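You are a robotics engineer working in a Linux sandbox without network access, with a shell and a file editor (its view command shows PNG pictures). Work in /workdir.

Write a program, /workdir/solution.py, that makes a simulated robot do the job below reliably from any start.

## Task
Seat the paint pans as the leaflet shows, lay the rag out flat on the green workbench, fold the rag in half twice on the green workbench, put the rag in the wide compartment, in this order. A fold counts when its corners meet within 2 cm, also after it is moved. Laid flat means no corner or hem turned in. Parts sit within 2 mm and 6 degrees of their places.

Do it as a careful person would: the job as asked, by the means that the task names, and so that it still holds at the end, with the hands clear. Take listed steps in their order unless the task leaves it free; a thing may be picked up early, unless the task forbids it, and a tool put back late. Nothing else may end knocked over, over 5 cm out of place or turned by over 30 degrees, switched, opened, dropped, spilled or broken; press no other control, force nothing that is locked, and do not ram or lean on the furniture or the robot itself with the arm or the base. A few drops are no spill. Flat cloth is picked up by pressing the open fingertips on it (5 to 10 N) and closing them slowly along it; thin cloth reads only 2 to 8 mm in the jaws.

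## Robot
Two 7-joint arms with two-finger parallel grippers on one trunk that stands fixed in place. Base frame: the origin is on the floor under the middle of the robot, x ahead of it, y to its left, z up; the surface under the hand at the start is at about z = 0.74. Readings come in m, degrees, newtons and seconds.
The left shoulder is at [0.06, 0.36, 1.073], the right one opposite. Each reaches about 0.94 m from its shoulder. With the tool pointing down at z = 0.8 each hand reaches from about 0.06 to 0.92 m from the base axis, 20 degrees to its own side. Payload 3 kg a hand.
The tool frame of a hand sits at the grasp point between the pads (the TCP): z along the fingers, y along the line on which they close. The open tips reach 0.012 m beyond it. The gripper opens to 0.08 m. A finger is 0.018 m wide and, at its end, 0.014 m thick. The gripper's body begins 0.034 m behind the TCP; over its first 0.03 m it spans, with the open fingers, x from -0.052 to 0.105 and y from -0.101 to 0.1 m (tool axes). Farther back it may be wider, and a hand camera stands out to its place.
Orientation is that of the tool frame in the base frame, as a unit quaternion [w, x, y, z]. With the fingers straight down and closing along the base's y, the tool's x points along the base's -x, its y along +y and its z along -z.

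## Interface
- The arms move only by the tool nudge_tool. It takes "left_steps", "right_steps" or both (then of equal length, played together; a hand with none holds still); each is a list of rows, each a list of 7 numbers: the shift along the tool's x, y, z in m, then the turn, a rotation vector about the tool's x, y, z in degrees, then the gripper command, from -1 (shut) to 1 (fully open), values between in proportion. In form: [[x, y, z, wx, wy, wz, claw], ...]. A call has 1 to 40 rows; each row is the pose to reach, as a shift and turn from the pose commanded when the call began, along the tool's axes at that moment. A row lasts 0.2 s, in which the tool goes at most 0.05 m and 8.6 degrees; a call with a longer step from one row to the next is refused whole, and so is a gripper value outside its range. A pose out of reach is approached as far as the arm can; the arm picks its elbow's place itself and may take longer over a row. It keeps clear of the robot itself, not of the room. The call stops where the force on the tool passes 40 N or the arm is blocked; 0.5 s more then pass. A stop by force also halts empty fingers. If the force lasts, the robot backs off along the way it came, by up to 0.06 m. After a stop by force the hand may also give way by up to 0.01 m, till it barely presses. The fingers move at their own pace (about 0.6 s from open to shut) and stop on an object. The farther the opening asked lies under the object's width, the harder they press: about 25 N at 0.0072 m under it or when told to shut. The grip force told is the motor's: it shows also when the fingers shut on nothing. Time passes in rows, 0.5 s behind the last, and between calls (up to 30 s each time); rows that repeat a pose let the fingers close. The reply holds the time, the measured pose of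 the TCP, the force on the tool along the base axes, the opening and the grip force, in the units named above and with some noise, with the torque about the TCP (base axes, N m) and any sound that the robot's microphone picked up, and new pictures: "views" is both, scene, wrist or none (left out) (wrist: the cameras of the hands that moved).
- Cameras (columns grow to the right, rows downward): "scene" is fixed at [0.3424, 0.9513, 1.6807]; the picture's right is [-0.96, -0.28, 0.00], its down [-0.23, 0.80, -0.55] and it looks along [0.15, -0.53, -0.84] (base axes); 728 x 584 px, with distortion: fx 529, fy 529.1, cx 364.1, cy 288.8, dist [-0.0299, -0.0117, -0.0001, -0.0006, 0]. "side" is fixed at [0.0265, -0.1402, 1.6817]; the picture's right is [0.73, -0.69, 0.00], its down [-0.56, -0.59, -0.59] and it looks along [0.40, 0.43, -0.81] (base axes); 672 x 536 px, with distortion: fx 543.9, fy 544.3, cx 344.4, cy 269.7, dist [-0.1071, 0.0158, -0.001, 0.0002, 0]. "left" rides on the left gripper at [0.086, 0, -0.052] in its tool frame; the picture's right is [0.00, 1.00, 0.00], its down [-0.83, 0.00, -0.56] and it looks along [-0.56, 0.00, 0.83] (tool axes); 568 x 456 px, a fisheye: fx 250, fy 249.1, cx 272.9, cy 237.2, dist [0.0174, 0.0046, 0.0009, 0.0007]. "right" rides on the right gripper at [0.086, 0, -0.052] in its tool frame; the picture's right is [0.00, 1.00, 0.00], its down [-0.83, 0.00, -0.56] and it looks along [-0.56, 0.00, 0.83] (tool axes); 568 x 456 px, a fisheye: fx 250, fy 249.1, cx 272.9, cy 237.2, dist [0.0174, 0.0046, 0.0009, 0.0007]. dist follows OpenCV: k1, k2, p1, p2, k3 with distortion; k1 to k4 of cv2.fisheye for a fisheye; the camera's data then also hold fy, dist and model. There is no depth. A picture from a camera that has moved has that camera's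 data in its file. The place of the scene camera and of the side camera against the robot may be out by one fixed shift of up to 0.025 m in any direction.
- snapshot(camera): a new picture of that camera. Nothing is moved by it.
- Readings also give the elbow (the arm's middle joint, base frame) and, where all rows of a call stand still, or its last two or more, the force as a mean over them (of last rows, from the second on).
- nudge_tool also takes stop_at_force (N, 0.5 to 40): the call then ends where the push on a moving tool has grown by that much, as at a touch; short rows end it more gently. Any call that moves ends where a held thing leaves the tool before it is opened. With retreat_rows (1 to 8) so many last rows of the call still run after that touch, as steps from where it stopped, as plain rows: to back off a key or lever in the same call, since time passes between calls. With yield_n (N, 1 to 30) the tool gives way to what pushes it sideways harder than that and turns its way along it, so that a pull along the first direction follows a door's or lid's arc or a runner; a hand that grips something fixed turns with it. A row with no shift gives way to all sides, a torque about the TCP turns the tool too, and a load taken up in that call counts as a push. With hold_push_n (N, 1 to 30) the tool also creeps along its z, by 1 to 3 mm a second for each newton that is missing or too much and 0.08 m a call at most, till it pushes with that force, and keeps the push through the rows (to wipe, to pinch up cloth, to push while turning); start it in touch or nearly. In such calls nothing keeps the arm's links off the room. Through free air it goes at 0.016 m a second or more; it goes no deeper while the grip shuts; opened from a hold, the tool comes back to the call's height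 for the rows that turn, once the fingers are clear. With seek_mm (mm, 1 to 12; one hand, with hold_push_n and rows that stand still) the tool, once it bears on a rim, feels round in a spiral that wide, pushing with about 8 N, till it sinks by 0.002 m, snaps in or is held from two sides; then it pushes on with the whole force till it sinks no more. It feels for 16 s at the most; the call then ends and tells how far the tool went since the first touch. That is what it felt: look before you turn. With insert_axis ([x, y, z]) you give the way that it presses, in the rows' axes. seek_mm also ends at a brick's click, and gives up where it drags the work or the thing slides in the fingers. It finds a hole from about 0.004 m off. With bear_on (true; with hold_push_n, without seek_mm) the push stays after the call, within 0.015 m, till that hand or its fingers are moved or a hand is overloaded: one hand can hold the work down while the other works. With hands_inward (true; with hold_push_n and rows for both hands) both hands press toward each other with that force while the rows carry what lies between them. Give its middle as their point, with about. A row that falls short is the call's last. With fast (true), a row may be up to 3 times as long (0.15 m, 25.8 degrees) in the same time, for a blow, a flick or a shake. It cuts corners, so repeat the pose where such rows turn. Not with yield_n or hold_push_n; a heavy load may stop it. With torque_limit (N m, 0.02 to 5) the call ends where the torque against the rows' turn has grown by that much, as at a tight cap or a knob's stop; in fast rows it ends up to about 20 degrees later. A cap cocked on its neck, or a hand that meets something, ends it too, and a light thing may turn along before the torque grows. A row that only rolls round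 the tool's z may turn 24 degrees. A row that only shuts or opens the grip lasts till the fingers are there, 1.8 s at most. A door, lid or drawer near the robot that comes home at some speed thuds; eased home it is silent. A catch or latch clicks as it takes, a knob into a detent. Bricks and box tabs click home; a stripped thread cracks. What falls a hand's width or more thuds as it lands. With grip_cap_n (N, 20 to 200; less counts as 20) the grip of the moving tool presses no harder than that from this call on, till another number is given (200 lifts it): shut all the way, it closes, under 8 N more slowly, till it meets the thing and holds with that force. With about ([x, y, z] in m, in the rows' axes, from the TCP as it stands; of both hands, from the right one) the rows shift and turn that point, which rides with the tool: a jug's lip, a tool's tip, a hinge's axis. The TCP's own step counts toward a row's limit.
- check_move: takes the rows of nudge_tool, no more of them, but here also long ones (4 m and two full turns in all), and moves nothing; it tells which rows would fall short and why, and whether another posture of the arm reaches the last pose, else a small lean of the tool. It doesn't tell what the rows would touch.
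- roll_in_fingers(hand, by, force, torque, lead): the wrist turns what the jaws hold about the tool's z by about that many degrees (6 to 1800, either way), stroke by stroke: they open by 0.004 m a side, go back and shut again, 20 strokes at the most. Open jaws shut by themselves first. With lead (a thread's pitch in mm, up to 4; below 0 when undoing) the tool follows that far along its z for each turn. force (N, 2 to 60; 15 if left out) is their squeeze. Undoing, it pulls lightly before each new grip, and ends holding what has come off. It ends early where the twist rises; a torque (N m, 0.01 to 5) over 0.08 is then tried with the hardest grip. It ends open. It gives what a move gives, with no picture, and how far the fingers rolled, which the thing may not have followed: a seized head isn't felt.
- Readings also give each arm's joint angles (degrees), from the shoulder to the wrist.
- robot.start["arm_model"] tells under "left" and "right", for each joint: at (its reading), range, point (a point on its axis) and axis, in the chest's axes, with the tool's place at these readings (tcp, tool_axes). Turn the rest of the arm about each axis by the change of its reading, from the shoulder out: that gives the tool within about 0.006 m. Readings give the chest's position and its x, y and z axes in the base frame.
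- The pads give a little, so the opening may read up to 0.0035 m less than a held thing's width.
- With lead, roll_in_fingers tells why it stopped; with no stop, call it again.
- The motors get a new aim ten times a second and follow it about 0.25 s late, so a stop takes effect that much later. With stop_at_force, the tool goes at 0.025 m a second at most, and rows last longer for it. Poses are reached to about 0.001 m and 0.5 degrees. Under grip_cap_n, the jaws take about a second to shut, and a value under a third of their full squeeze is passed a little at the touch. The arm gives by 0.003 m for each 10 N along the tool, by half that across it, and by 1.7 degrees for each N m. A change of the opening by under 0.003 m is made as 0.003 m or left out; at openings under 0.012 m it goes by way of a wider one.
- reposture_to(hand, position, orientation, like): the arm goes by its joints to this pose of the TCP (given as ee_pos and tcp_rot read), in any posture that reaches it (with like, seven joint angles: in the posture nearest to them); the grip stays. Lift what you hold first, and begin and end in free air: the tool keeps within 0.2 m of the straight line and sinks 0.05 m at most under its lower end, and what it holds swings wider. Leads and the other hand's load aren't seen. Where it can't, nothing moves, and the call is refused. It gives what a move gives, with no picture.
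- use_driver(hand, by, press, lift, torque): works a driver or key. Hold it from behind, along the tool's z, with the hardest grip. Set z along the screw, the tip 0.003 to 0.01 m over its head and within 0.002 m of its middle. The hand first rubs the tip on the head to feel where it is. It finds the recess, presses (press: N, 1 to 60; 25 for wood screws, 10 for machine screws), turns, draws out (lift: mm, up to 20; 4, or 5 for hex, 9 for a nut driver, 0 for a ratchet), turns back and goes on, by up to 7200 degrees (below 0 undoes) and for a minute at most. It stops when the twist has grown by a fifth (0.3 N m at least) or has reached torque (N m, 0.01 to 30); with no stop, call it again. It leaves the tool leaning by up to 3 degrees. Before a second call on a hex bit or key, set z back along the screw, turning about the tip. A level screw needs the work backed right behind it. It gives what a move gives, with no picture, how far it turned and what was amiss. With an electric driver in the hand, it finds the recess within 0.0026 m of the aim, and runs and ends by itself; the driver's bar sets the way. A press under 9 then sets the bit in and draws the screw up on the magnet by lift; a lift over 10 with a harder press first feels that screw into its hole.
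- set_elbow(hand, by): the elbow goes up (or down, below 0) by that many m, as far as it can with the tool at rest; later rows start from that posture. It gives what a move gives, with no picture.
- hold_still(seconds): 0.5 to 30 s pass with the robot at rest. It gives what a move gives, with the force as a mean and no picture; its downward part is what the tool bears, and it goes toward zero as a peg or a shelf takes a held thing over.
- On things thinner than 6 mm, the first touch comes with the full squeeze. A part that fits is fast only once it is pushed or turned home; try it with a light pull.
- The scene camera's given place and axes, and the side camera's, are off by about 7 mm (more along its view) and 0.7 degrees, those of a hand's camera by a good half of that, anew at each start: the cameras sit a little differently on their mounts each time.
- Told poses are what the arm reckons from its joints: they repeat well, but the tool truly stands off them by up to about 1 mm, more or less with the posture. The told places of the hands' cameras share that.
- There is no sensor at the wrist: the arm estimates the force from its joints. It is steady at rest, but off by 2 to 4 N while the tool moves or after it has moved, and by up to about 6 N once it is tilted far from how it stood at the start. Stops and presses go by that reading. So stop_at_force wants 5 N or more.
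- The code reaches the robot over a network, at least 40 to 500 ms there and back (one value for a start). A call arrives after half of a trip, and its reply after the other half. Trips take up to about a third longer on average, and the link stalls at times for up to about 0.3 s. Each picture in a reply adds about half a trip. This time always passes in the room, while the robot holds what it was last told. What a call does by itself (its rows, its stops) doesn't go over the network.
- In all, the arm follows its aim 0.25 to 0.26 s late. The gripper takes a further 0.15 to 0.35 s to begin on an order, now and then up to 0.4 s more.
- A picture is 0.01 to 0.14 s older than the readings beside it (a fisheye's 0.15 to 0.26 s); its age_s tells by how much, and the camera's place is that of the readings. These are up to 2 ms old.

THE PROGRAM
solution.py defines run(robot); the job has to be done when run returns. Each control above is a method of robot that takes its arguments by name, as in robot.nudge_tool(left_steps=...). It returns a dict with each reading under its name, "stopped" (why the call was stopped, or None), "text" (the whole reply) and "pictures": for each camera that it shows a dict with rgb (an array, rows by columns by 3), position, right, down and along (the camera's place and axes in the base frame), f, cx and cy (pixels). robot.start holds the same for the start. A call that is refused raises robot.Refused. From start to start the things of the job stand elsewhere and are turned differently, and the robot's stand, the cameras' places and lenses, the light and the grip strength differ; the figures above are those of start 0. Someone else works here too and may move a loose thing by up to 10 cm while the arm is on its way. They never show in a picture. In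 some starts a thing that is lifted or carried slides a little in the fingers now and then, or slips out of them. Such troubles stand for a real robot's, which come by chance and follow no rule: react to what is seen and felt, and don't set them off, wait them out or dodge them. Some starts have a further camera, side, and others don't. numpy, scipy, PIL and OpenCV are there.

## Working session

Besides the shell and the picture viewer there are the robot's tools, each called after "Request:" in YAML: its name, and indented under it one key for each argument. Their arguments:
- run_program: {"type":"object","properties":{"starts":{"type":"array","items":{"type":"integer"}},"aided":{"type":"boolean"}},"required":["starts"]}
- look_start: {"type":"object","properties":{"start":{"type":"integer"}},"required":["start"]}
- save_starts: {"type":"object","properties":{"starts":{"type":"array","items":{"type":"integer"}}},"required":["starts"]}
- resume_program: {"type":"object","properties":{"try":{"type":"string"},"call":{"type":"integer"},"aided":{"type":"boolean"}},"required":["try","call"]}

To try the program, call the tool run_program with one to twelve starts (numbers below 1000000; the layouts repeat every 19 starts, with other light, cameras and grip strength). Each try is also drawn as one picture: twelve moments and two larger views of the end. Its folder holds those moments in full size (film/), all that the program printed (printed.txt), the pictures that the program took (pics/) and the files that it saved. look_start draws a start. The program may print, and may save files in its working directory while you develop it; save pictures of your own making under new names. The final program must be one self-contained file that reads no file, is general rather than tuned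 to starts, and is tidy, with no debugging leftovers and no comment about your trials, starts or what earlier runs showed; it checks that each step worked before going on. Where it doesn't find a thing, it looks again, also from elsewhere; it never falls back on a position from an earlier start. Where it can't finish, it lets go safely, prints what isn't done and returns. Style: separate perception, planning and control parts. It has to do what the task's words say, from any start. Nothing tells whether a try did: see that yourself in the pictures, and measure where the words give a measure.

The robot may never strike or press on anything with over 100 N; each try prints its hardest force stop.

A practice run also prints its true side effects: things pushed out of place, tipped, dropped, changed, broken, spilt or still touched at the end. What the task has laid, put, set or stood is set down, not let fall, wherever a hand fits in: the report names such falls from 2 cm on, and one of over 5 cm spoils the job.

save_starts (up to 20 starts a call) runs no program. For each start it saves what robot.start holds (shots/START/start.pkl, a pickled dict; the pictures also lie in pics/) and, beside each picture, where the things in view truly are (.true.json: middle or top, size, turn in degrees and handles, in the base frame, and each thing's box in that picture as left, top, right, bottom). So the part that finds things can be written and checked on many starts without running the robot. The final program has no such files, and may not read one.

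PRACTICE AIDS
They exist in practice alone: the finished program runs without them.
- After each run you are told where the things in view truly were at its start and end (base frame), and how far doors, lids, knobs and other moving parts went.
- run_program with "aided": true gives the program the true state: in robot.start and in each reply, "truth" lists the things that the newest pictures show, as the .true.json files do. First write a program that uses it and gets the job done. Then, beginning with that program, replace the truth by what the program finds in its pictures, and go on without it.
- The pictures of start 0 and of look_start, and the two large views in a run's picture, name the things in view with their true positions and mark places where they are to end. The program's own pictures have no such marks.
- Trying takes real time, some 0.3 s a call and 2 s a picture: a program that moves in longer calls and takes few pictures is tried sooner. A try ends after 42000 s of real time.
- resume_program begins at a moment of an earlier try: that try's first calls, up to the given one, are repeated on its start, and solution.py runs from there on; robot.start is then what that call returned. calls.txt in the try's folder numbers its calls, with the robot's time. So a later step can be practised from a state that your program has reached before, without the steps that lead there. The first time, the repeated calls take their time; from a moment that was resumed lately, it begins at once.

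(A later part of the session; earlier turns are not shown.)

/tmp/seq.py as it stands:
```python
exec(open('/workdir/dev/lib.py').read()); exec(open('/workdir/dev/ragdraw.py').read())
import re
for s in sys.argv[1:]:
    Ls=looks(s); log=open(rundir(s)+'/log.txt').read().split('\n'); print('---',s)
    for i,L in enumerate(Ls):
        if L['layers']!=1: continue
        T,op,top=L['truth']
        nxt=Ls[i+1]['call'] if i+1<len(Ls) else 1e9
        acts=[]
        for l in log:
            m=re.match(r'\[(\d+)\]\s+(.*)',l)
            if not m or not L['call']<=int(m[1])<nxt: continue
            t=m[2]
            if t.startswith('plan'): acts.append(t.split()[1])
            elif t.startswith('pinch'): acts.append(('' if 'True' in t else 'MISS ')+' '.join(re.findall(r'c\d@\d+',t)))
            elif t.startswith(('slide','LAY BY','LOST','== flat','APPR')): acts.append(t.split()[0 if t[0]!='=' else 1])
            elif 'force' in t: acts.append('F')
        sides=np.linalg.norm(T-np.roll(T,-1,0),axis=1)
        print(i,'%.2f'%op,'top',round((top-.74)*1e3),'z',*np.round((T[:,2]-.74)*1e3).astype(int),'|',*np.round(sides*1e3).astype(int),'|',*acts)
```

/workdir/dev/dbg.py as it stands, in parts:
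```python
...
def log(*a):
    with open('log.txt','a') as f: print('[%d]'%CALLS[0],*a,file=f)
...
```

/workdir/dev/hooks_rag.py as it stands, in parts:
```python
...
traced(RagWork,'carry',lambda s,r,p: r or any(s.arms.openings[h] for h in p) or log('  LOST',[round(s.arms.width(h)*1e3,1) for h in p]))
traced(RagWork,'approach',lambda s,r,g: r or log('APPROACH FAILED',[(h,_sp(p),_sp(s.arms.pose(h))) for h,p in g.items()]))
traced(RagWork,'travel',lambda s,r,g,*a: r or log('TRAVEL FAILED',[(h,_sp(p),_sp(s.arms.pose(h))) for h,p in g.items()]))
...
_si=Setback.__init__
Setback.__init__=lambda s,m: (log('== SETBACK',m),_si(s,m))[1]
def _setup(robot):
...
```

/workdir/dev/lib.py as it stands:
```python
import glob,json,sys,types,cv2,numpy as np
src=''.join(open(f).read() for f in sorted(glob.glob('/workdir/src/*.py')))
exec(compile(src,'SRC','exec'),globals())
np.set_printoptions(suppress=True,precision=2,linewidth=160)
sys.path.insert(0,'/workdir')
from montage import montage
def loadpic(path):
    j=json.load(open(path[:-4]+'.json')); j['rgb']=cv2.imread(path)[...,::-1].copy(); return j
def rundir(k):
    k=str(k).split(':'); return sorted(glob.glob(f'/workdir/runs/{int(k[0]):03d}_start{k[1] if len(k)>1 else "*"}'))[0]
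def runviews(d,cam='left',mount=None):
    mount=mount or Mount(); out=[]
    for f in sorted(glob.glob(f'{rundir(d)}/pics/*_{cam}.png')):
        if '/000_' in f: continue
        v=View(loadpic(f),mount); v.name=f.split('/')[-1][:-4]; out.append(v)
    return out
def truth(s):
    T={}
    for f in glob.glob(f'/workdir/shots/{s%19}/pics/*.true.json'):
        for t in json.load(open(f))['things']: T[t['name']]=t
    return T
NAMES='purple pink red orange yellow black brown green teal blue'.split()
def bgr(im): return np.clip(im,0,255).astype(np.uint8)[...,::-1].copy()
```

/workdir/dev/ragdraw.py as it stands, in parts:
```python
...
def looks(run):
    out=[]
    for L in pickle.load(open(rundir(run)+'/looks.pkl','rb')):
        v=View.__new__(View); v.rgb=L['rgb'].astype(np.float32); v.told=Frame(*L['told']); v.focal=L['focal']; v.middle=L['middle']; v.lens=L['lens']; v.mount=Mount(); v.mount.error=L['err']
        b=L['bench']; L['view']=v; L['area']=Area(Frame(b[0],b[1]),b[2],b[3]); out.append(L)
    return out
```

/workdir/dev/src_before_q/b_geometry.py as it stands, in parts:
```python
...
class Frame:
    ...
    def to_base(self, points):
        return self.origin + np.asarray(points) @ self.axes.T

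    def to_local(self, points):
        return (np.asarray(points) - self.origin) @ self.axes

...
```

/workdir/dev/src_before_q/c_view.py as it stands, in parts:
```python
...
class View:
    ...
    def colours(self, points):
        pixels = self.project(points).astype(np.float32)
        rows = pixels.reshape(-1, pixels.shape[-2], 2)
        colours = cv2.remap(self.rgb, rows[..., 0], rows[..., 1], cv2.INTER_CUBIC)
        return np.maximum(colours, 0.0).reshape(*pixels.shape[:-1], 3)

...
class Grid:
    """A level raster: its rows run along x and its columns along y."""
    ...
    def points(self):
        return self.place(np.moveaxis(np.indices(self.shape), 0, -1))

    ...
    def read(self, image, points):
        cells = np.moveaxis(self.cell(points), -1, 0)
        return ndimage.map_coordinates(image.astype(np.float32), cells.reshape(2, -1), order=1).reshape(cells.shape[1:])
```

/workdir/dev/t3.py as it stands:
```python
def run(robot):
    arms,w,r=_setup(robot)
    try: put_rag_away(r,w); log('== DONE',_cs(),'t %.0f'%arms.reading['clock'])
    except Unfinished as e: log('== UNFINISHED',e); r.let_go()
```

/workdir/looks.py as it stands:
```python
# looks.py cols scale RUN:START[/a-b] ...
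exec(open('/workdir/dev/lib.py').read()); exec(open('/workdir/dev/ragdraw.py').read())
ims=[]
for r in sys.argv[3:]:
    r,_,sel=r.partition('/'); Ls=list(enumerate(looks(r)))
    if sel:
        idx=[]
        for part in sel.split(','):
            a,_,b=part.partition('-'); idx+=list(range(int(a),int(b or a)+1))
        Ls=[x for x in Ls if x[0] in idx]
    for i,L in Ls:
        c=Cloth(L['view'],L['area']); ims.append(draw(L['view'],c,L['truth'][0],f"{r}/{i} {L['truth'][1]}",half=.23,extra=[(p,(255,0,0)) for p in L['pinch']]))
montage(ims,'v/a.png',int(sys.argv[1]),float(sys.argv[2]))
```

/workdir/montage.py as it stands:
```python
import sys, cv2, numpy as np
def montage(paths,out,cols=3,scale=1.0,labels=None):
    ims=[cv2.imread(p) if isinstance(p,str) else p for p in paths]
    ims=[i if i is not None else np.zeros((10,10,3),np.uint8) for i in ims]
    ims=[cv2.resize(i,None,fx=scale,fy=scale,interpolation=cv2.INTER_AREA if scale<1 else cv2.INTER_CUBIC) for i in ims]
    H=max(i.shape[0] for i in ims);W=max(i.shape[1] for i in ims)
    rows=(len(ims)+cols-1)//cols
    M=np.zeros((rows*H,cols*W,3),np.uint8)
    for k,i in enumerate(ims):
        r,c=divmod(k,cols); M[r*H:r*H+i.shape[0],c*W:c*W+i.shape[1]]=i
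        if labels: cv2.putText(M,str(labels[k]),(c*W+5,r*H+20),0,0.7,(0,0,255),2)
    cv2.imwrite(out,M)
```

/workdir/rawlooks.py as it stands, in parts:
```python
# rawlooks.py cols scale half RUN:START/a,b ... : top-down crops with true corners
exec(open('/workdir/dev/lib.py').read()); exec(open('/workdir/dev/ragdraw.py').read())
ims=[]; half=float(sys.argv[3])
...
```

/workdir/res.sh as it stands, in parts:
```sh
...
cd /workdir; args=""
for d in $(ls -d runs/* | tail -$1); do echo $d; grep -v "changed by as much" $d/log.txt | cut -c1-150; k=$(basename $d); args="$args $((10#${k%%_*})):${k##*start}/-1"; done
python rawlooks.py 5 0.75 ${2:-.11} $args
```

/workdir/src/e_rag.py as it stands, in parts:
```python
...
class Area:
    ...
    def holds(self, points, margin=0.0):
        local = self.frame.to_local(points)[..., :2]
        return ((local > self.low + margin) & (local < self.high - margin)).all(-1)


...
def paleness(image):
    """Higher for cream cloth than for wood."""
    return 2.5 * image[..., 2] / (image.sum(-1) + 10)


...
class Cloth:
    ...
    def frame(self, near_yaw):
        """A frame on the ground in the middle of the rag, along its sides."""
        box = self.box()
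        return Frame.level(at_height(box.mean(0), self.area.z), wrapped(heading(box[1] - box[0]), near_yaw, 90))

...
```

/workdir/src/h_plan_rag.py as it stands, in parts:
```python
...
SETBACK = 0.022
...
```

```bash
cd /workdir && cat src/m_pans.py dev/hooks_pan.py
```

```text
# ======================================================================================
# Control: seating the pans
# ======================================================================================

class PanWork:
    """Finds the tray and the pans, and seats each pan in the well behind the swatch of its colour."""

    LOOKOUTS = ((0.52, 0.48), (0.60, 0.55), (0.45, 0.35), (0.45, 0.70), (0.35, 0.55))
    FINGERTIP_GAP = 0.0022

    def __init__(self, arms, hand):
        self.arms, self.hand = arms, hand
        self.tray = None
        self.board = None
        self.palette = None
        self.pans = {}
        self.seated = set()

    def run(self):
        self.locate_tray()
        self.survey()
        for _ in range(3):
            for well in range(len(WELLS)):
                if well not in self.seated:
                    self.seat(well)
            self.inspect_tray()
            if len(self.seated) == len(WELLS):
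                return
        raise Unfinished(f"{len(WELLS) - len(self.seated)} of the pans are not seated")

    # Moving and looking.

    @property
    def well_yaw(self):
        """The yaw at which the hand closes along the wells."""
        return wrapped(self.tray.yaw - 90, -45, 180)

    def travel(self, goal):
        """Goes to a pose by way of a height that clears everything in the paint set."""
        arms, hand = self.arms, self.hand
        for attempt in range(2):
            now = arms.pose(hand)
            safe = self.tray.origin[2] + 0.042 + 0.0005 * max(length(now.lean), length(goal.lean))
            far = length((goal.position - now.position)[:2]) > 0.025 or abs(goal.yaw - now.yaw) > 15
            if attempt or far and arms.is_wound(hand):
                open_air = arms.shoulders[hand][:2] + 0.42 * unit((self.tray.origin - arms.shoulders[hand])[:2])
                arms.unwind(hand, Pose(at_height(open_air, safe + 0.1), float(np.clip(goal.yaw, -60, 60))))
                now, far = arms.pose(hand), True
            path = [now.at(max(now.position[2], safe)), goal.at(max(goal.position[2], safe))] if far else []
            arms.go(hand, *path, goal, rest=2)
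            if "left the tool" in (arms.reading["stopped"] or ""):
                return False
            if arms.is_at(hand, goal):
                return True
        return False

    def view_from(self, pose):
        self.travel(pose)
        return self.arms.look(self.hand)

    def locate_tray(self):
        """Finds the tray, and calibrates the hand's camera on its swatches."""
        for x, y in self.LOOKOUTS * 2:
            lookout = Pose(np.array([x, y, BENCH_GUESS + 0.28]), 0.0, (3.0, 0.0), MAX_OPENING)
            self.arms.go(self.hand, self.arms.pose(self.hand).at(lookout.position[2] + 0.02), lookout, rest=3)
            views = [self.arms.look(self.hand)]
            rough = find_tray(views[0], BENCH_GUESS - BENCH_LEVEL)
            self.tray = rough and fit_tray(views[0], rough, (0.005, 0.003))
            if self.tray is None:
                continue
            middle = self.tray.to_base([0.012, 0.0, 0.0])
            for turn, pitch in ((170, 12), (90, 18), (0, 26), (0, 0)):
                views.append(self.view_from(viewpoint(middle, self.well_yaw + turn, pitch, 0.175)))
            tray = calibrate_on_tray(views, self.tray)
            if tray is not None:
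                self.tray, self.board, self.palette = tray, tray, Palette(views[1:], tray)
                return
        raise Unfinished("the tray of the paint set was not found")

    def track_tray(self, view):
        """Follows the box, which stands loose on its board. Tells whether this view bore it out."""
        tray = fit_tray(view, self.tray)
        if tray is not None:
            self.tray = tray
            return True
        for turn, distance in ((90, 0.22), (0, 0.3), (140, 0.3)):
            view = self.view_from(viewpoint(self.tray.origin, self.well_yaw + turn, 18, distance, None))
            rough = find_tray(view, self.tray.origin[2])
            tray = None if rough is None else fit_tray(view, rough, (0.006, 0.005, 0.003, 0.0015))
            if tray is not None:
                self.tray = tray
                return False
        raise Unfinished("the tray of the paint set was lost from sight")

    def sight_tray(self):
        """Looks where the tray stands now."""
        self.track_tray(self.view_from(viewpoint(self.tray.origin, self.well_yaw + 90, 18, 0.22)))
        return self.tray

    def survey(self, wanted=None):
        """Looks over the board for the loose pans, and farther afield while some are missing."""
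        wanted = set(range(len(WELLS))) - self.seated if wanted is None else {wanted}
        rounds = ([(-0.17, y, 0, 20, 0.2) for y in (-0.02, 0.12, 0.26)],
                  [(0.02, y, 0, 15, 0.22) for y in (0.21, 0.0)] + [(-0.17, y, -60, 20, 0.24) for y in (0.05, 0.22)],
                  [(x, y, 0, 20, 0.24) for y in (0.42, -0.2) for x in (-0.17, 0.02)])
        sightings = []
        for spots in rounds:
            for x, y, turn, pitch, distance in spots:
                target = self.tray.to_base([x, y, 0.0])
                view = self.view_from(viewpoint(target, self.well_yaw + 90 + turn, pitch, distance))
                sightings += spot_pans(view, self.tray, target, 0.17)
            self.pans = self.named(sightings)
            if wanted <= set(self.pans):
                return

    def named(self, sightings):
        """The frames of the loose pans among the sightings, by the index of their well."""
        seats = [seat_frame(self.tray, well).origin for well in self.seated]
        loose = [s for s in sightings if all(length(s.frame.origin - seat) > 0.006 for seat in seats)
                 and not (is_over_tray(s.frame, self.tray) and self.palette.is_wood(s.colour))]
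        pans = name_pans(loose, self.palette, sorted(set(range(len(WELLS))) - self.seated))
        return {well: settled(pan) for well, pan in pans.items()}

    def inspect_tray(self):
        """Checks all wells from above, and from close by those that leave a doubt."""
        seated = set()
        for x in (-0.016, 0.086):
            view = self.view_from(viewpoint(self.tray.to_base([x, 0.0, 0.0]), self.well_yaw, 26, 0.16))
            if self.track_tray(view):
                seated |= {well for well in range(len(WELLS)) if self.shows_seated(view, well)}
        self.seated = seated | {well for well in sorted(self.seated - seated) if self.inspect_well(well)}

    def inspect_well(self, well):
        """Tells whether the right pan sits in a well; notes where the pans about it lie if not."""
        for turn, pitch, distance in ((0, 18, 0.14), (90, 22, 0.16), (0, 28, 0.17)):
            seat = seat_frame(self.tray, well).origin
            view = self.view_from(viewpoint(seat, self.well_yaw + turn, pitch, distance, None))
            if not self.track_tray(view):
                continue
            if self.shows_seated(view, well):
                return True
            self.seated.discard(well)
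            seen = self.named(spot_pans(view, self.tray, seat, 0.1))
            self.pans.update(seen)
            if well in seen and seen[well].origin[2] > seat[2] + 0.002:
                break
        return False

    def shows_seated(self, view, well):
        pan = fit_pan(view, seat_frame(self.tray, well), (0.002, 0.0015, 0.0015))
        if pan is None or not is_seated(pan, self.tray, well):
            return False
        colour = patch_colour(view, pan, PAINT_HALF)
        return self.palette.distance(colour, well) < 32 and not self.palette.is_wood(colour)

    # Handling.

    def seat(self, well):
        for _ in range(7):
            if well not in self.pans:
                self.survey(well)
            if well not in self.pans:
                break
            index = self.choose_pan(well)
            grasp, held = self.pick(index)
            if held is None:
                continue
            if index != well or not grasp.direct:
                self.park(index, held)
            elif self.insert(well, held):
                self.seated.add(well)
                self.pans.pop(well, None)
                return

    def grasp_for(self, index, barred=(), favoured=None):
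        others = [pan for k, pan in self.pans.items() if k != index] + [seat_frame(self.tray, k) for k in self.seated]
        obstacles = set_blocks(self.tray, self.board) + [pan_block(pan) for pan in others]
        shoulder = self.arms.shoulders[self.hand]
        return plan_pan_grasp(self.pans[index], obstacles, shoulder, self.well_yaw + 70, barred, favoured)

    def choose_pan(self, well):
        """The pan for this well if there is room to take it, else a neighbour that is in its way."""
        distances = {k: length(pan.origin - self.pans[well].origin) for k, pan in self.pans.items()}
        for index in sorted(distances, key=distances.get):
            grasp = self.grasp_for(index) if distances[index] < 0.065 else None
            if grasp is not None and grasp.room > 0.0015:
                return index
        return well

    def approach(self, index):
        """Hovers over a pan and looks at it till the planned grasp is borne out. Gives it, or None."""
        arms, hand = self.arms, self.hand
        barred, looked_from = [], None
        for _ in range(6):
            grasp = self.grasp_for(index, barred, looked_from)
            if grasp is None:
                break
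            hover = grasp.pose.backed(0.045)
            if looked_from is not None and arms.is_at(hand, hover, 0.015, 7):
                return grasp
            if not self.travel(hover):
                barred.append(hover)
                continue
            seen = self.named(spot_pans(arms.look(hand), self.tray, self.pans[index].origin, 0.1))
            if index not in seen:
                above = viewpoint(self.pans[index].origin, self.well_yaw + 90, 25, 0.18)
                seen = self.named(spot_pans(self.view_from(above), self.tray, self.pans[index].origin, 0.15))
            if index not in seen:
                break
            self.pans.update(seen)
            looked_from = hover
        del self.pans[index]
        return None

    def pick(self, index):
        """Takes a pan. Gives the grasp and the pan's frame in the tool, which is None after a miss."""
        arms, hand = self.arms, self.hand
        grasp = self.approach(index)
        if grasp is None:
            return None, None
        arms.go(hand, grasp.pose.backed(0.03), grasp.pose.backed(0.015), rest=1)
        if arms.go(hand, grasp.pose, step=0.005, stop_at_force=9):
            arms.grip([hand], 0.0)
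            if abs(arms.width(hand) - grasp.width + 0.001) < 0.003:
                held = arms.pose(hand).frame.inverse().carrying(self.pans.pop(index))
                arms.go(hand, grasp.pose.backed(0.03).opened(0.0), step=0.02)
                return grasp, replace(held, origin=held.origin * [1, 0, 1])
            arms.grip([hand], grasp.pose.opening)
        arms.go(hand, grasp.pose.backed(0.045), step=0.02)
        del self.pans[index]
        return grasp, None

    def carry(self, goal):
        """Brings the held pan to a pose. Tells whether it is still between the fingers."""
        self.travel(goal)
        if self.arms.width(self.hand) > 0.01:
            return True
        self.pans.clear()
        return False

    def let_go(self):
        arms, hand = self.arms, self.hand
        arms.grip([hand], max(arms.width(hand), 0.03) + 0.008)
        arms.go(hand, arms.pose(hand).backed(0.03), step=0.015)

    def park(self, index, held):
        """Sets a pan down in the wide compartment, where there is room to take it by its ends."""
        goal = parking_frame(self.tray, self.pans.values())
        if abs(held.axes[1, 1]) > 0.7:
            goal = goal.moved(np.zeros(3), UP * 90)
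        pose = parking_pose(held, goal, self.well_yaw)
        if self.carry(pose.shifted(UP * 0.03)):
            self.arms.go(self.hand, pose.shifted(UP * 0.008), step=0.02)
            self.arms.go(self.hand, pose, step=0.004, stop_at_force=7)
            self.pans[index] = goal
            self.let_go()

    def insert(self, well, held):
        """Lowers the held pan into its well, lets go, and tells whether it sits there."""
        arms, hand = self.arms, self.hand
        for attempt in range(4):
            if not self.carry(carrying_pose(held, seat_frame(self.tray, well), self.well_yaw).shifted(UP * 0.04)):
                return False
            view = arms.look(hand)
            sag = measure_sag(view, arms.pose(hand).frame.carrying(held))
            if sag > 0.0012:
                held = held.moved(-UP * sag)
            if self.track_tray(view) and self.lower_into(well, held, feel=attempt > 0):
                break
        self.let_go()
        return self.inspect_well(well)

    def lower_into(self, well, held, feel):
        """Goes down as far as the fingers allow, feeling for the well if asked to. Tells whether the pan is in."""
        arms, hand = self.arms, self.hand
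        pose = carrying_pose(held, seat_frame(self.tray, well), self.well_yaw)
        rim = pose.position[2] - FLOOR_LEVEL
        lowest = pose.position[2] + max(0.001, self.tray.origin[2] + self.FINGERTIP_GAP - fingertip_height(pose))
        inside = max(lowest + 0.0008, rim - 0.0022)
        arms.go(hand, pose.at(rim + 0.01), step=0.02, rest=1)
        for height in (0.005, 0.003, 0.002):
            arms.slide(hand, at_height(pose.position, rim + height), rest=1)
            if length((arms.pose(hand).position - pose.position)[:2]) < 0.0003:
                break
        arms.slide(hand, at_height(pose.position, lowest), step=0.003, stop_at_force=7)
        if not feel or arms.pose(hand).position[2] < inside:
            return arms.pose(hand).position[2] < inside
        arms.grip([hand], 0.0, hold_push_n=5, seek_mm=3)
        place = arms.pose(hand).position
        arms.slide(hand, at_height(place, max(lowest, place[2] + 0.001)))
        return place[2] < inside
def _short(p): return f"{np.round(p.position*1e3).astype(int)} yaw {p.yaw:.0f} lean {np.round(p.lean)}"
_ERR=[]
def _sl(s,r,hand,pos): _ERR.append(np.round((s.pose(hand).position-pos)*1e3,1).tolist())
traced(Arms,'slide',_sl)
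def _lb(s,well,held,*a):
    t=TRUTH.get(NAMES[well]+' paint pan')
    if t: s._d=(s.arms.pose('left').frame.carrying(held).to_base([0,0,-.007])-t['centre'])*1e3,t.get('size'),t.get('turn')
    else: s._d=''
def _li(s,r,*a):
    txt=s.arms.robot.rep['text']
    log('  lower',r,_ERR[-2:],'n',len(_ERR),'held-true',s._d); _ERR.clear()
traced(PanWork,'lower_into',_li,_lb)
def _gr(s,r,*a):
    tx=s.robot.rep['text']
    if 'felt' in tx or 'spiral' in tx or 'first touch' in tx: log('   SEEK',[l for l in tx.split('\n') if 'touch' in l or 'felt' in l][:2])
traced(Arms,'grip',_gr)
def _ss(s,r,view,k):
    p=fit_pan(view,seat_frame(s.tray,k),(.002,.0015,.0015))
    if not r or k not in s.seated: log('  seated',NAMES[k],r,None if p is None else f"{seat_frame(s.tray,k).to_local(p.origin)*1e3} tilt {p.tilt:.1f}",'box',(s.tray.origin-s.board.origin)*1e3)
traced(PanWork,'shows_seated',_ss)
def _ap(s,g,k):
    t=TRUTH.get(NAMES[k]+' paint pan'); f=s.pans.get(k)
    log('pick',NAMES[k],None if g is None else f"{_short(g.pose)} w{g.width*1e3:.0f} d {g.direct} room {g.room*1e3:.1f}", '' if f is None or t is None else (f.to_base([0,0,-.007])-t['centre'])*1e3,'' if f is None else 'tilt %.0f'%f.tilt,'t',s.arms.reading['clock'])
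traced(PanWork,'approach',_ap)
traced(PanWork,'pick',lambda s,r,k: r[1] is None and log('  MISS',NAMES[k],s.arms.width('left')))
traced(PanWork,'carry',lambda s,r,k: r or log('  LOST',s.arms.width('left')))
traced(PanWork,'track_tray',lambda s,r,k: r or log('  TRAY REFOUND',(s.tray.origin-s.board.origin)*1e3))
traced(PanWork,'survey',lambda s,r,*a: log('survey',a,sorted(s.pans)))
traced(PanWork,'locate_tray',lambda s,r: log('tray',s.tray.origin*1e3,round(s.tray.yaw,2),s.arms.mounts['left'].error*[1e3,1e3,1e3,1,1,1]))
traced(Arms,'unwind',lambda s,r,h,p: log('UNWIND',h,s.reading[h+'_joint angles']))
traced(PanWork,'travel',lambda s,r,g: r or log('TRAVEL FAILED',_short(g)))
```

```bash
cd /workdir && cat src/g_plan_paint.py; nproc; free -g
```

```text
# ======================================================================================
# Planning: the pans
# ======================================================================================

@dataclass(frozen=True)
class Block:
    """A box to keep clear of, between two corners in a frame."""
    frame: Frame
    low: np.ndarray
    high: np.ndarray

    def distance(self, points):
        local = self.frame.to_local(points)
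        beyond = np.maximum(np.asarray(self.low) - local, local - np.asarray(self.high))
        return np.linalg.norm(np.maximum(beyond, 0), axis=-1) + np.minimum(beyond.max(-1), 0)


def pan_block(pan):
    return Block(pan, PAN_SIZE * [-0.5, -0.5, -1], PAN_SIZE * [0.5, 0.5, 0])


def set_blocks(tray, board):
    """The bench, the board with its rails, the box with its walls, and the tray."""
    (board_low, board_high), (low, high) = BOARD, BOX
    fixed = [((-1, -1, BENCH_LEVEL - 0.1), (1, 1, BENCH_LEVEL)), BOARD]
    for y in (board_low[1], board_high[1] - RAIL_WIDTH):
        fixed.append(((board_low[0], y, BOARD_LEVEL), (board_high[0], y + RAIL_WIDTH, RAIL_LEVEL)))
    loose = [(low, at_height(high, FLOOR_LEVEL)), (at_height(TRAY_LOW, FLOOR_LEVEL), at_height(TRAY_HIGH, 0.0))]
    for y in (low[1], TRAY_HIGH[1], high[1] - WALL):
        loose.append(((low[0], y, low[2]), (high[0], y + WALL, high[2])))
    for x in (low[0], high[0] - WALL):
        loose.append(((x, low[1], low[2]), (x + WALL, high[1], high[2])))
    return [Block(board, *pair) for pair in fixed] + [Block(tray, *pair) for pair in loose]


def hand_points(opening):
    """Points on the fingers and on the face of the gripper's body, in the tool frame."""
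    heights, thicknesses = np.transpose(FINGER_PROFILE)
    points = [(x, side * (opening / 2 + share * np.interp(height, heights, thicknesses)), TIP_REACH - height)
              for height in (0.0, 0.004, 0.009, 0.015, 0.02, 0.026, 0.031)
              for side in (1, -1) for share in (0.0, 0.33, 0.67, 1.0)
              for x in np.linspace(-0.5, 0.5, 4) * FINGER_WIDTH]
    points += [(x, y, TIP_REACH - heights[-1]) for xs, ys in BODY_SPANS
               for x in np.linspace(*xs, 4) for y in np.linspace(*ys, 9)]
    return np.array(points)


def clearance(pose, blocks):
    points = pose.frame.to_base(hand_points(pose.opening))
    return min(float(block.distance(points).min()) for block in blocks)


def viewpoint(target, yaw, pitch, distance, opening=MAX_OPENING):
    """The pose whose camera looks at the target from this far. More pitch looks more steeply down."""
    pose = Pose(np.zeros(3), yaw, pitch * toward(yaw), opening)
    return pose.shifted(target - pose.frame.to_base(CAMERA_PLACE + distance * CAMERA_AXIS))


@dataclass(frozen=True)
class PanGrasp:
    """A way to take a pan. A direct one holds it so that it can go straight into its well."""
    pose: Pose
    width: float
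    direct: bool
    room: float
    score: float


def pan_grasp_options(pan, shoulder, easy_yaw):
    """Grasps of a pan with their drawbacks, the clearance aside.

    The hand closes along one of the pan's axes and may swing about it. Swung away from the
    shoulder, it reaches pans for which the elbow would have to bend too far.
    """
    for by_ends, half_turn in product((True, False), (0, 180)):
        square = pan.moved(np.zeros(3), UP * (half_turn + 90 * by_ends)).moved(np.zeros(3), (0, 180, 0))
        width = PAN_SIZE[0 if by_ends else 1]
        upright = np.degrees(np.arctan2(-square.axes[2, 0], -square.axes[2, 2]))
        for swing in {0.0, *np.round(upright + np.array([0, 10, -10, 18, -18, 25, -25]))}:
            tool = square.moved(np.zeros(3), (0, swing, 0))
            pose = Pose.of(tool, easy_yaw)
            reach = length((pose.backed(WRIST_LENGTH).position - shoulder)[:2])
            if abs(pose.yaw - easy_yaw) > 135 or reach < 0.27:
                continue
            direct = by_ends and abs(swing) < 13
            drawback = (0.0013 * (not direct) + 0.035 * max(0.0, 0.33 - reach) + 1.5e-5 * abs(swing)
                        + 0.6e-5 * tool.tilt + 4e-6 * abs(pose.yaw - easy_yaw))
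            slides = (0.0, 0.004, -0.004) if by_ends else (0.0, 0.006, -0.006, 0.012, -0.012)
            for slack, offset, slide, overlap in product((0.01, 0.006), (0, 0.0015, -0.0015), slides, (0.008, 0.0055)):
                tips = square.to_base((slide, offset, overlap - 0.004 * abs(np.sin(np.radians(swing)))))
                extra = 0.2 * abs(offset) + 0.12 * abs(slide) + 0.3 * (0.008 - overlap) + 0.01 * (0.01 - slack)
                yield (drawback + extra, width, direct,
                       replace(pose, position=tips - TIP_REACH * tool.axes[:, 2], opening=width + slack))


def settled(pan):
    """A pan's frame without the small tilts that are noise, or that the jaws take out."""
    if pan.tilt < 5.5:
        return Frame.level(pan.origin, pan.yaw)
    rise = np.degrees(np.arcsin(pan.axes[2, 0]))
    return pan.moved(np.zeros(3), (0, rise, 0)) if abs(rise) < 11 else pan


def turned_alike(a, b):
    return abs(a.yaw - b.yaw) < 20 and length(np.subtract(a.lean, b.lean)) < 5


def plan_pan_grasp(pan, obstacles, shoulder, easy_yaw, barred=(), favoured=None):
    """The best grasp of a pan. Grasps turned like a barred pose are out; like the favoured one, preferred."""
    blocks = [pan_block(pan)] + [block for block in obstacles if block.distance(pan.origin) < 0.14]
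    options = [(drawback - 0.003 * (favoured is not None and turned_alike(pose, favoured)), width, direct, pose)
               for drawback, width, direct, pose in pan_grasp_options(pan, shoulder, easy_yaw)
               if not any(turned_alike(pose, bad) for bad in barred)]
    best = None
    for drawback, width, direct, pose in sorted(options, key=lambda option: option[0]):
        if best is not None and best.score >= -drawback:
            break
        room = clearance(pose, blocks)
        score = -drawback - 0.5 * max(0.0, 0.003 - room) - 4 * max(0.0, 0.002 - room)
        if best is None or score > best.score:
            best = PanGrasp(pose, width, direct, room, score)
    return best


def fingertip_height(pose):
    """The height of the lowest corner of the fingers, with a pan between them."""
    return float(pose.frame.to_base(hand_points(PAN_SIZE[0]))[:, 2].min())


def carrying_pose(held, goal, near_yaw):
    """The pose that puts a pan, whose frame in the tool is held, on goal, either way round."""
    poses = [Pose.of(goal.moved(np.zeros(3), UP * turn).carrying(held.inverse()), near_yaw) for turn in (0, 180)]
    return min(poses, key=lambda pose: abs(pose.yaw - near_yaw))


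def seat_frame(tray, well):
    """The frame of a pan that sits in this well."""
    return tray.moved(at_height(WELLS[well], FLOOR_LEVEL + PAN_SIZE[2]))


def is_over_tray(pan, tray):
    place = tray.to_local(pan.origin)[:2]
    return bool((place > TRAY_LOW - 0.01).all() and (place < TRAY_HIGH + 0.01).all())


def is_seated(pan, tray, well):
    offset = seat_frame(tray, well).to_local(pan.origin)
    twist = wrapped(pan.yaw - tray.yaw, period=180)
    return length(offset[:2]) < 0.003 and offset[2] < 0.0016 and abs(twist) < 3 and pan.tilt < 6.5


def parking_frame(tray, others):
    """A free place for a pan on the floor of the wide compartment."""
    places = [tray.moved(COMPARTMENT_MIDDLE + [-0.015, y, PAN_SIZE[2]]) for y in (0.0, -0.055, 0.055)]
    return max(places, key=lambda place: min([0.05] + [length(place.origin - pan.origin) for pan in others]))


def parking_pose(held, goal, near_yaw):
    """Sets a pan on goal; if it sits very askew in the fingers, on its edge, from which it tips flat."""
    flat = carrying_pose(held, goal, near_yaw)
    pose = replace(flat, lean=unit(flat.lean) * min(length(flat.lean), 24.0))
    corners = np.array(list(product((-0.5, 0.5), (-0.5, 0.5), (-1.0, 0.0)))) * PAN_SIZE
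    lowest = min(pose.frame.carrying(held).to_base(corners)[:, 2].min(), fingertip_height(pose) - 0.001)
    return pose.shifted(UP * (goal.origin[2] - PAN_SIZE[2] - lowest))
2
               total        used        free      shared  buff/cache   available
Mem:               3           0           3           0           0           3
Swap:              0           0           0
```

```bash
cd /workdir && cat > /tmp/seq2.py <<'E'
exec(open('/workdir/dev/lib.py').read()); exec(open('/workdir/dev/ragdraw.py').read())
import re
run=int(sys.argv[1])
for d in sorted(glob.glob(f'/workdir/runs/{run:03d}_start*')):
    out=[]
    for l in open(d+'/log.txt'):
        m=re.match(r'\[(\d+)\]\s+(.*)',l); t=m[2] if m else ''
        if t.startswith('look') and ' L1 ' in t: out.append(' '+re.search(r'size (\S+)',t)[1].replace('0.','.'))
        elif t.startswith('plan'): out.append({'hem':'h','stretch':'s','lone':'l','inner':'i'}[t.split()[1]])
        elif t.startswith('pinch False'): out.append('x')
        elif t.startswith('pinch True'): out.append(''.join(str(min(9,round(float(w)/2.2))) for w in re.findall(r' w(\S+)',t)))
        elif t.startswith('APPROACH'): out.append('A')
        elif t.startswith('LAY BY'): out.append('L')
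        elif t.startswith('LOST'): out.append('!')
        elif t.startswith('slide'): out.append('~')
        elif t.startswith('tamp'): out.append('t')
        elif t.startswith('== flat'): out.append(' FLAT')
        elif t.startswith('== SETBACK'): out.append(' SETBACK('+t[11:26]+')')
        elif t.startswith('== DONE'): out.append(' DONE '+t.split()[3])
        elif t.startswith('== UNF'): out.append(' UNFINISHED')
    print(d.split('start')[-1]+':',''.join(out))
E
python /tmp/seq2.py 48
```

```text
0:  .20h13 .51h11 .97h12 .99 FLAT11~~~~ SETBACK(the folded rag ) .23s11 .89h21 .95h11 .91h11!L! .35h43 .43h12 .47h23 .86h21 .91h23 .94h11 .95h11 .96h11 .94h11 .97~ .98~ 1.00 FLAT11~~ SETBACK(the rag does no) UNFINISHED
12:  .19h21 .45hx .45h11 .39hAx .39h21 .40hAx .40h11 .36hAx .36h11 .34hAx .34hx .34sx .35s12 .34h14 .42hx .42h11 .40h22 .44h31 .46h12 .82h12 .96h11 .98 FLAT11~~ SETBACK(the rag does no) .09 UNFINISHED
14:  .25s14 .44h33 .43h34 .41h42 .40h23 .38h22 .37h33!L! .41h13 .92h21 .99~ 1.00 FLAT11~~ SETBACK(the rag does no) .03 UNFINISHED
17:  .22s21 .29hx .29h12 .39h22 .49h12 .98~ .98~ .94h11 .98 FLAT11~~ SETBACK(the rag does no) UNFINISHED
26:  .20s41 .61h11 .96h11 .93h11 .97h11 .97~ 1.00 FLAT11~~ SETBACK(the rag does no) UNFINISHED
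3:  .20s12 .67h11 .97 FLAT11~ SETBACK(the second fold) .25s11 .35h13 .46h23 .58h21!L! .52hAx .52s11 .47h13!L! .49s11 .63h21 .76h13 .93h11 1.00~ 1.00~ 1.00~ .99~ 1.01 FLAT11~~ SETBACK(the rag does no) .24 UNFINISHED
32:  .20s31 .43h12!L! .62h32 .93h11 .99~ 1.00 FLAT11~~ SETBACK(the rag does no) .07 UNFINISHED
5:  .23h21 .44hx .43h12 .80h21 .99 FLAT11~~ SETBACK(the rag does no) UNFINISHED
8:  .21s21 .50h11 .83h21 .96h11 .97~ 1.00 FLAT21~~ SETBACK(the folded rag ) .24sAx .24l1L .32s14 .41h21 .95h21 .96h22 .99~ .99~ 1.00 FLAT11~~~~ SETBACK(the folded rag ) .24sAx .24l1L .20s41 .27h10 .74h12 .98 FLAT11~~ SETBACK(the folded rag ) .25sAx .25l1L .26s43!L! .21sAx .21s34 .19s52 .26h21 .78h21 .95h11 .96h22 .99~ .97~ 1.00 FLAT11~~ SETBACK(the folded rag ) .22sAx .22l3L! .21sAx .21l1L .30h34 .34h23 .35h12 .72h13 .90h23 .91h14 .79h11 .95h12L! .40hx .40h31 .57s21 .71s21 .40h13L! .34h11 .31h31 .40h25 .89h11 .96h11 .95h11 .96h11 .95h11 .94h11 .96h11 .95h11 .95h11 .95h11 UNFINISHED
9:  .22s22 .34h32 .42h23 .46h24 .46h22 .94h11 .97h11 .96h21 .95h11 .99~ 1.00 FLAT11~~ SETBACK(the rag does no) UNFINISHED
```

```bash
cd /workdir && python /tmp/seq.py 48:8 | tail -11; python - <<'E'
exec(open('/workdir/dev/lib.py').read()); exec(open('/workdir/dev/ragdraw.py').read())
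print(len(looks('48:8')))
E
```

```text
85 0.42 top 26 z 1 12 0 10 | 195 169 197 201 | hem c0@39 c1@34 F
86 0.89 top 20 z 6 9 7 11 | 284 309 285 283 | hem c0@36 c1@33
87 0.94 top 18 z 3 8 7 11 | 303 310 289 291 | hem c0@38 c1@34
88 0.95 top 19 z 3 9 7 11 | 302 310 291 291 | hem c0@38 c1@33
89 0.96 top 17 z 3 9 7 11 | 303 310 290 292 | hem F c0@38 c1@35
90 0.95 top 18 z 4 9 7 11 | 301 310 292 292 | hem c0@37 c1@35
91 0.93 top 16 z 6 9 7 11 | 294 310 291 292 | hem c0@36 c1@33
92 0.96 top 17 z 2 9 7 11 | 304 309 291 291 | hem c0@38 c1@33
93 0.94 top 17 z 3 8 7 11 | 299 310 291 290 | hem c0@37 c1@34
94 0.94 top 18 z 3 8 7 11 | 301 310 291 292 | hem c0@38 c1@34
95 0.95 top 17 z 4 8 7 11 | 300 310 292 291 | hem c0@36 c1@34
96
```

```bash
cd /workdir && python looks.py 4 0.75 48:8/87,90,94,95 48:0/7,8,14,16 && echo ok
```

```text
ok
```

View /workdir/v/a.png

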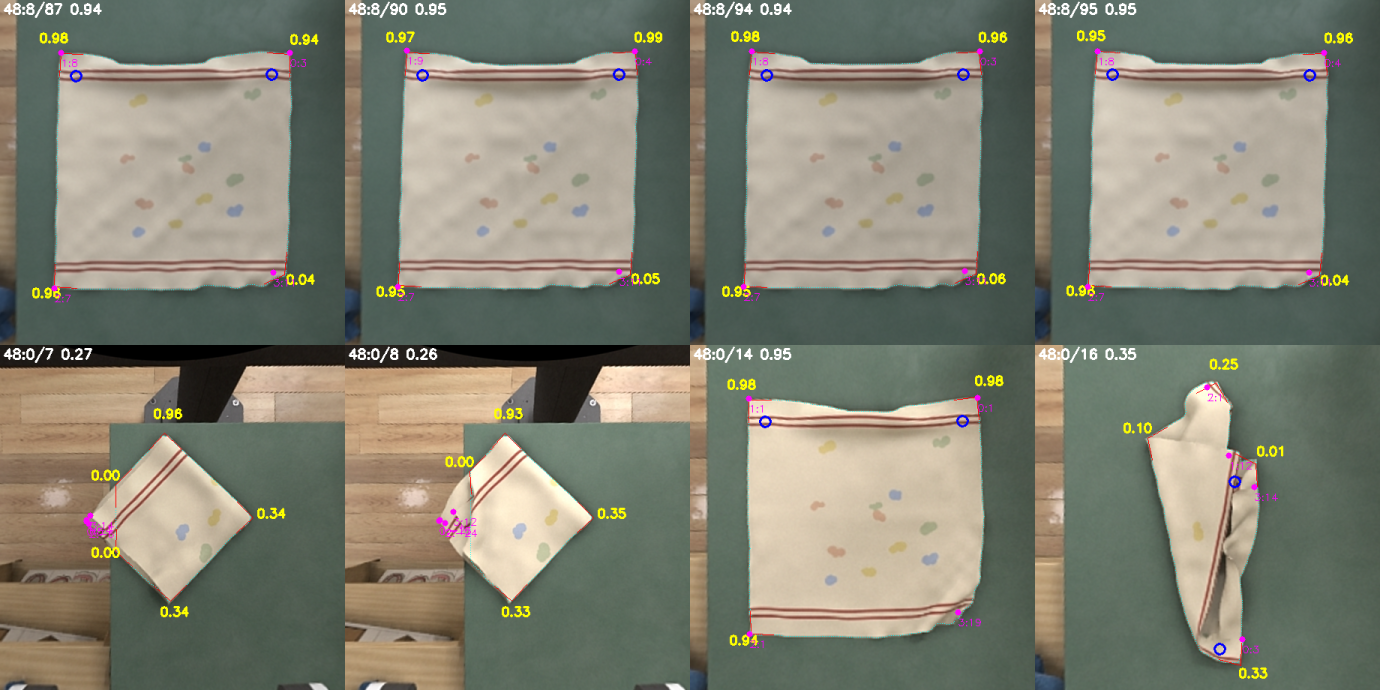

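```bash
cd /workdir && grep -h "APPROACH FAILED" runs/048*/log.txt | sed 's/[][(),'"'"']//g' | cut -c1-170 | awk '{$2="";$3="";print}' | head -14; echo; grep -B2 -A1 -E "force on the tool|passed 40|blocked" runs/048_start{14,12,8,3}/log.txt | grep -v "changed by" | cut -c14-170 | head -40
```

```text
65   left 598 230 759 y-165 604 231 838 y-167 right 417 221 759 y2 417 221 830 y2
89   left 591 219 759 y-165 595 218 836 y-167 right 413 215 759 y-5 414 215 830 y-5
115   left 601 223 759 y-163 626 225 867 y-172 right 426 215 759 y4 403 214 866 y2
141   left 602 216 759 y-167 618 216 851 y-172 right 443 214 759 y5 432 214 845 y4
154   left 704 21 759 y-196 720 20 871 y-191 right 500 56 759 y9 484 58 873 y-5
171   left 291 -171 760 y-0 272 -172 851 y-1 right 432 -174 760 y179 439 -174 839 y179
354   left 290 -171 760 y0 268 -171 855 y1 right 432 -169 760 y182 432 -168 829 y182
496   left 283 -171 760 y1 256 -172 863 y1 right 436 -169 760 y180 460 -168 860 y181
534   left 709 -39 760 y-190 754 -24 890 y-182 right 549 -2 760 y-1 504 -17 891 y-2
738   left 285 -197 760 y-3 259 -198 861 y0 right 432 -189 760 y183 459 -186 862 y183
758   left 285 -203 760 y8 235 -208 888 y7 right 425 -186 760 y190 478 -182 887 y186

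t14/log.txt-[32]   plan hem 0.48 out [-0.7 -0.7]
t14/log.txt-[37]   pinch True l [574 125 758] y-47 w6.5 r [709 -32 758] y143 w7.1  c0@14 c3@35
t14/log.txt-[49] look 2 L1 size 0.43 [282 280 260 290]  open 0.44 0.774 ears [] t 129
t14/log.txt-[49]   plan hem 0.67 out [-1.  -0.1]
t14/log.txt-[54]   pinch True l [446 223 758] y-91 w6.8 r [430   8 758] y97 w8.7  c0@14 c3@38
t14/log.txt-[66] look 3 L1 size 0.41 [289 264 274 278]  open 0.4 0.775 ears [] t 178
t14/log.txt-[66]   plan hem 0.52 out [-1. -0.]
t14/log.txt-[71]   pinch True l [444 223 758] y-86 w8.1 r [424   0 758] y91 w5.3  c0@11 c3@39
t14/log.txt-[83] look 4 L1 size 0.40 [278 299 261 276]  open 0.4 0.776 ears [] t 228
t14/log.txt-[83]   plan hem 0.62 out [-1.  -0.2]
t14/log.txt-[88]   pinch True l [410 223 758] y-75 w4.0 r [421   1 758] y99 w6.5  c0@16 c3@40
t14/log.txt-[100] look 5 L1 size 0.38 [357 187 393 188]  open 0.38 0.776 ears [] t 278
t14/log.txt-[100]   plan hem 0.27 out [-1.  -0.1]
t14/log.txt-[105]   pinch True l [461 216 758] y-93 w5.3 r [421   5 758] y99 w4.3  c0@9 c3@41
t14/log.txt-[117] look 6 L1 size 0.37 [263 295 237 269]  open 0.38 0.775 ears [] t 326

t14/log.txt-[132]   plan hem 0.17 out [ 0.3 -0.9]
t14/log.txt-[137]   pinch True l [693 102 758] y-162 w2.2 r [486  73 758] y22 w7.4  c3@9 c2@25
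t14/log.txt-[147] look 8 L1 size 0.92 [317 313 312 288]  open 0.92 0.765 ears [] t 418

t14/log.txt-[161]   slide [547 115] [485  95] -45
t14/log.txt-[163] UNWIND left [-22.8, -27.9, -0.9, 154.7, -0.6, 53.3, -53.1]
t14/log.txt:[167]    stopped: in row 7 (left hand): the force on the tool passed its limit at 69 N (the readings
t14/log.txt-[179] look 10 L1 size 1.00 [320 310 311 317]  open 1.0 0.751 ears FLAT [4 5 8 3] t 508

t12/log.txt-[36] look 1 L1 size 0.45 [350 211 353 211]  open 0.45 0.773 ears [] t 89
t12/log.txt-[36]   plan hem 0.82 out [-0.8  0.5]
t12/log.txt:[39]    stopped: in row 3 (left hand): the force on the tool passed its limit at 40 N (the readings
t12/log.txt-[41]   pinch False l [717 274 759] y-119 w0.0 r [570  82 759] y55 w0.0  c1@39 c2@36

t12/log.txt-[70]   plan hem 0.23 out [-1.  -0.2]
t12/log.txt-[75]   pinch True l [427 233 759] y-79 w3.5 r [450   6 759] y99 w3.1  c0@34 c3@33
t12/log.txt-[87] look 5 L1 size 0.40 [308 222 331 223]  open 0.4 0.778 ears [] t 224

t12/log.txt-[94]   plan hem 0.22 out [-1.   0.1]
t12/log.txt-[99]   pinch True l [424 226 759] y-85 w2.3 r [422 -14 759] y72 w2.3  c0@35 c3@25
t12/log.txt-[109] UNWIND left [-22.9, -28.3, -0.9, 154.9, -0.4, 53.4, -53.7]
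t12/log.txt-[113] look 7 L1 size 0.36 [238 329 229 296]  open 0.36 0.779 ears [] t 292
t12/log.txt-[113]   plan hem 0.34 out [-0.2  1. ]
t12/log.txt:[115]    stopped: in row 16 (left hand): the arm was blocked (arm near the other arm); the commanded
```

```bash
cd /workdir && grep -h "stopped" runs/048*/log.txt | sed 's/^\[[0-9]*\] *//' | sed 's/[0-9.]\+/N/g' | cut -c1-90 | sort | uniq -c; ls runs/048_start14; grep -n -E "^ *16[4-8]\b" runs/048_start14/calls.txt | cut -c1-260
```

```text
      5 stopped: in row N (left hand): the arm was blocked (arm near the other arm); the commanded
     19 stopped: in row N (left hand): the force on the tool changed by as much as was asked; the 
      3 stopped: in row N (left hand): the force on the tool passed its limit at N N (the readings
      3 stopped: in row N (left hand): the held thing left the tool; the commanded pose is now the
     24 stopped: in row N (right hand): the force on the tool changed by as much as was asked; the
      1 stopped: in row N (right hand): the force on the tool passed its limit at N N (the reading
      5 stopped: in row N (right hand): the held thing left the tool; the commanded pose is now th
calls.txt
film
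film.png
log.txt
looks.pkl
pics
printed.txt
solution.py
164:164 476.6 s nudge_tool
165:165 479.6 s nudge_tool
166:166 481.1 s nudge_tool
167:167 483.3 s nudge_tool
168:168 488.9 s nudge_tool
```

```bash
cd /workdir && cat rawlooks.py && python - <<'E'
exec(open('/workdir/dev/lib.py').read()); exec(open('/workdir/dev/ragdraw.py').read())
ims=[]
for r in ['48:0','48:12','48:17','48:26','48:5','48:9','48:3','57:32']:
    L=[l for l in looks(r) if 'stowed' in l['tag']][0]; v=L['view']; a=L['area']
    g=Grid(a.frame.to_base([0,-.08,0]),(.2,.26),a.z+.008,.001); im=v.colours(g.points()); ims.append(bgr(im))
    loc=a.frame.to_local(g.points()); ins=a.holds(g.points(),.004); p=paleness(im)[ins]
    hi=im[ins][p>np.percentile(p,75)].mean(0); lo=im[ins][p<np.percentile(p,30)].mean(0); print(r,hi,lo)
montage(ims,'v/a.png',4,.66)
E
```

```text
# rawlooks.py cols scale half RUN:START/a,b ... : top-down crops with true corners
exec(open('/workdir/dev/lib.py').read()); exec(open('/workdir/dev/ragdraw.py').read())
ims=[]; half=float(sys.argv[3])
for r in sys.argv[4:]:
    r,_,sel=r.partition('/'); Ls=looks(r)
    for i in map(int,sel.split(',')):
        L=Ls[i]; v=L['view']; T=L['truth'][0]; z=L['area'].z+.002*L['layers']
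        c=Cloth(v,L['area'],L['layers'],paleness if 'stow' in L['tag'] else warmth)
        mid=L['area'].frame.origin if 'stow' in L['tag'] else c.middle
        g=Grid(mid,half,z,half/230); im=bgr(v.colours(g.points()))
        P=lambda p: tuple(int(round(v)) for v in g.cell(np.asarray(p))[::-1])
        for k,t in enumerate(T):
            q=v.on_plane(v.project(np.array(t)),Frame.level([0,0,g.z],0))
            cv2.circle(im,P(q),2,(255,0,255),-1)
            if L['layers']<=2: cv2.putText(im,'%d:%d'%(k,round((t[2]-.74)*1e3)),P(q+[.018*(1 if k%2 else -.5),0,0]),0,.45,(255,0,255),1)
        cv2.putText(im,f'{r}/{i}',(4,18),0,.6,(255,255,255),2); ims.append(im)
montage(ims,'v/a.png',int(sys.argv[1]),float(sys.argv[2]))
48:0 [218.25 202.   177.97] [103.13  70.78  46.43]
48:12 [181.8  174.12 161.4 ] [85.24 60.6  41.64]
48:17 [195.33 185.08 162.76] [82.66 58.04 37.14]
48:26 [179.59 173.9  156.31] [79.46 57.27 38.3 ]
48:5 [162.19 153.48 138.31] [74.55 52.01 34.62]
48:9 [225.48 193.55 157.33] [98.62 61.99 36.71]
48:3 [168.24 165.54 154.4 ] [75.51 55.11 37.96]
57:32 [169.94 160.63 142.58] [77.4  53.79 35.6 ]
```

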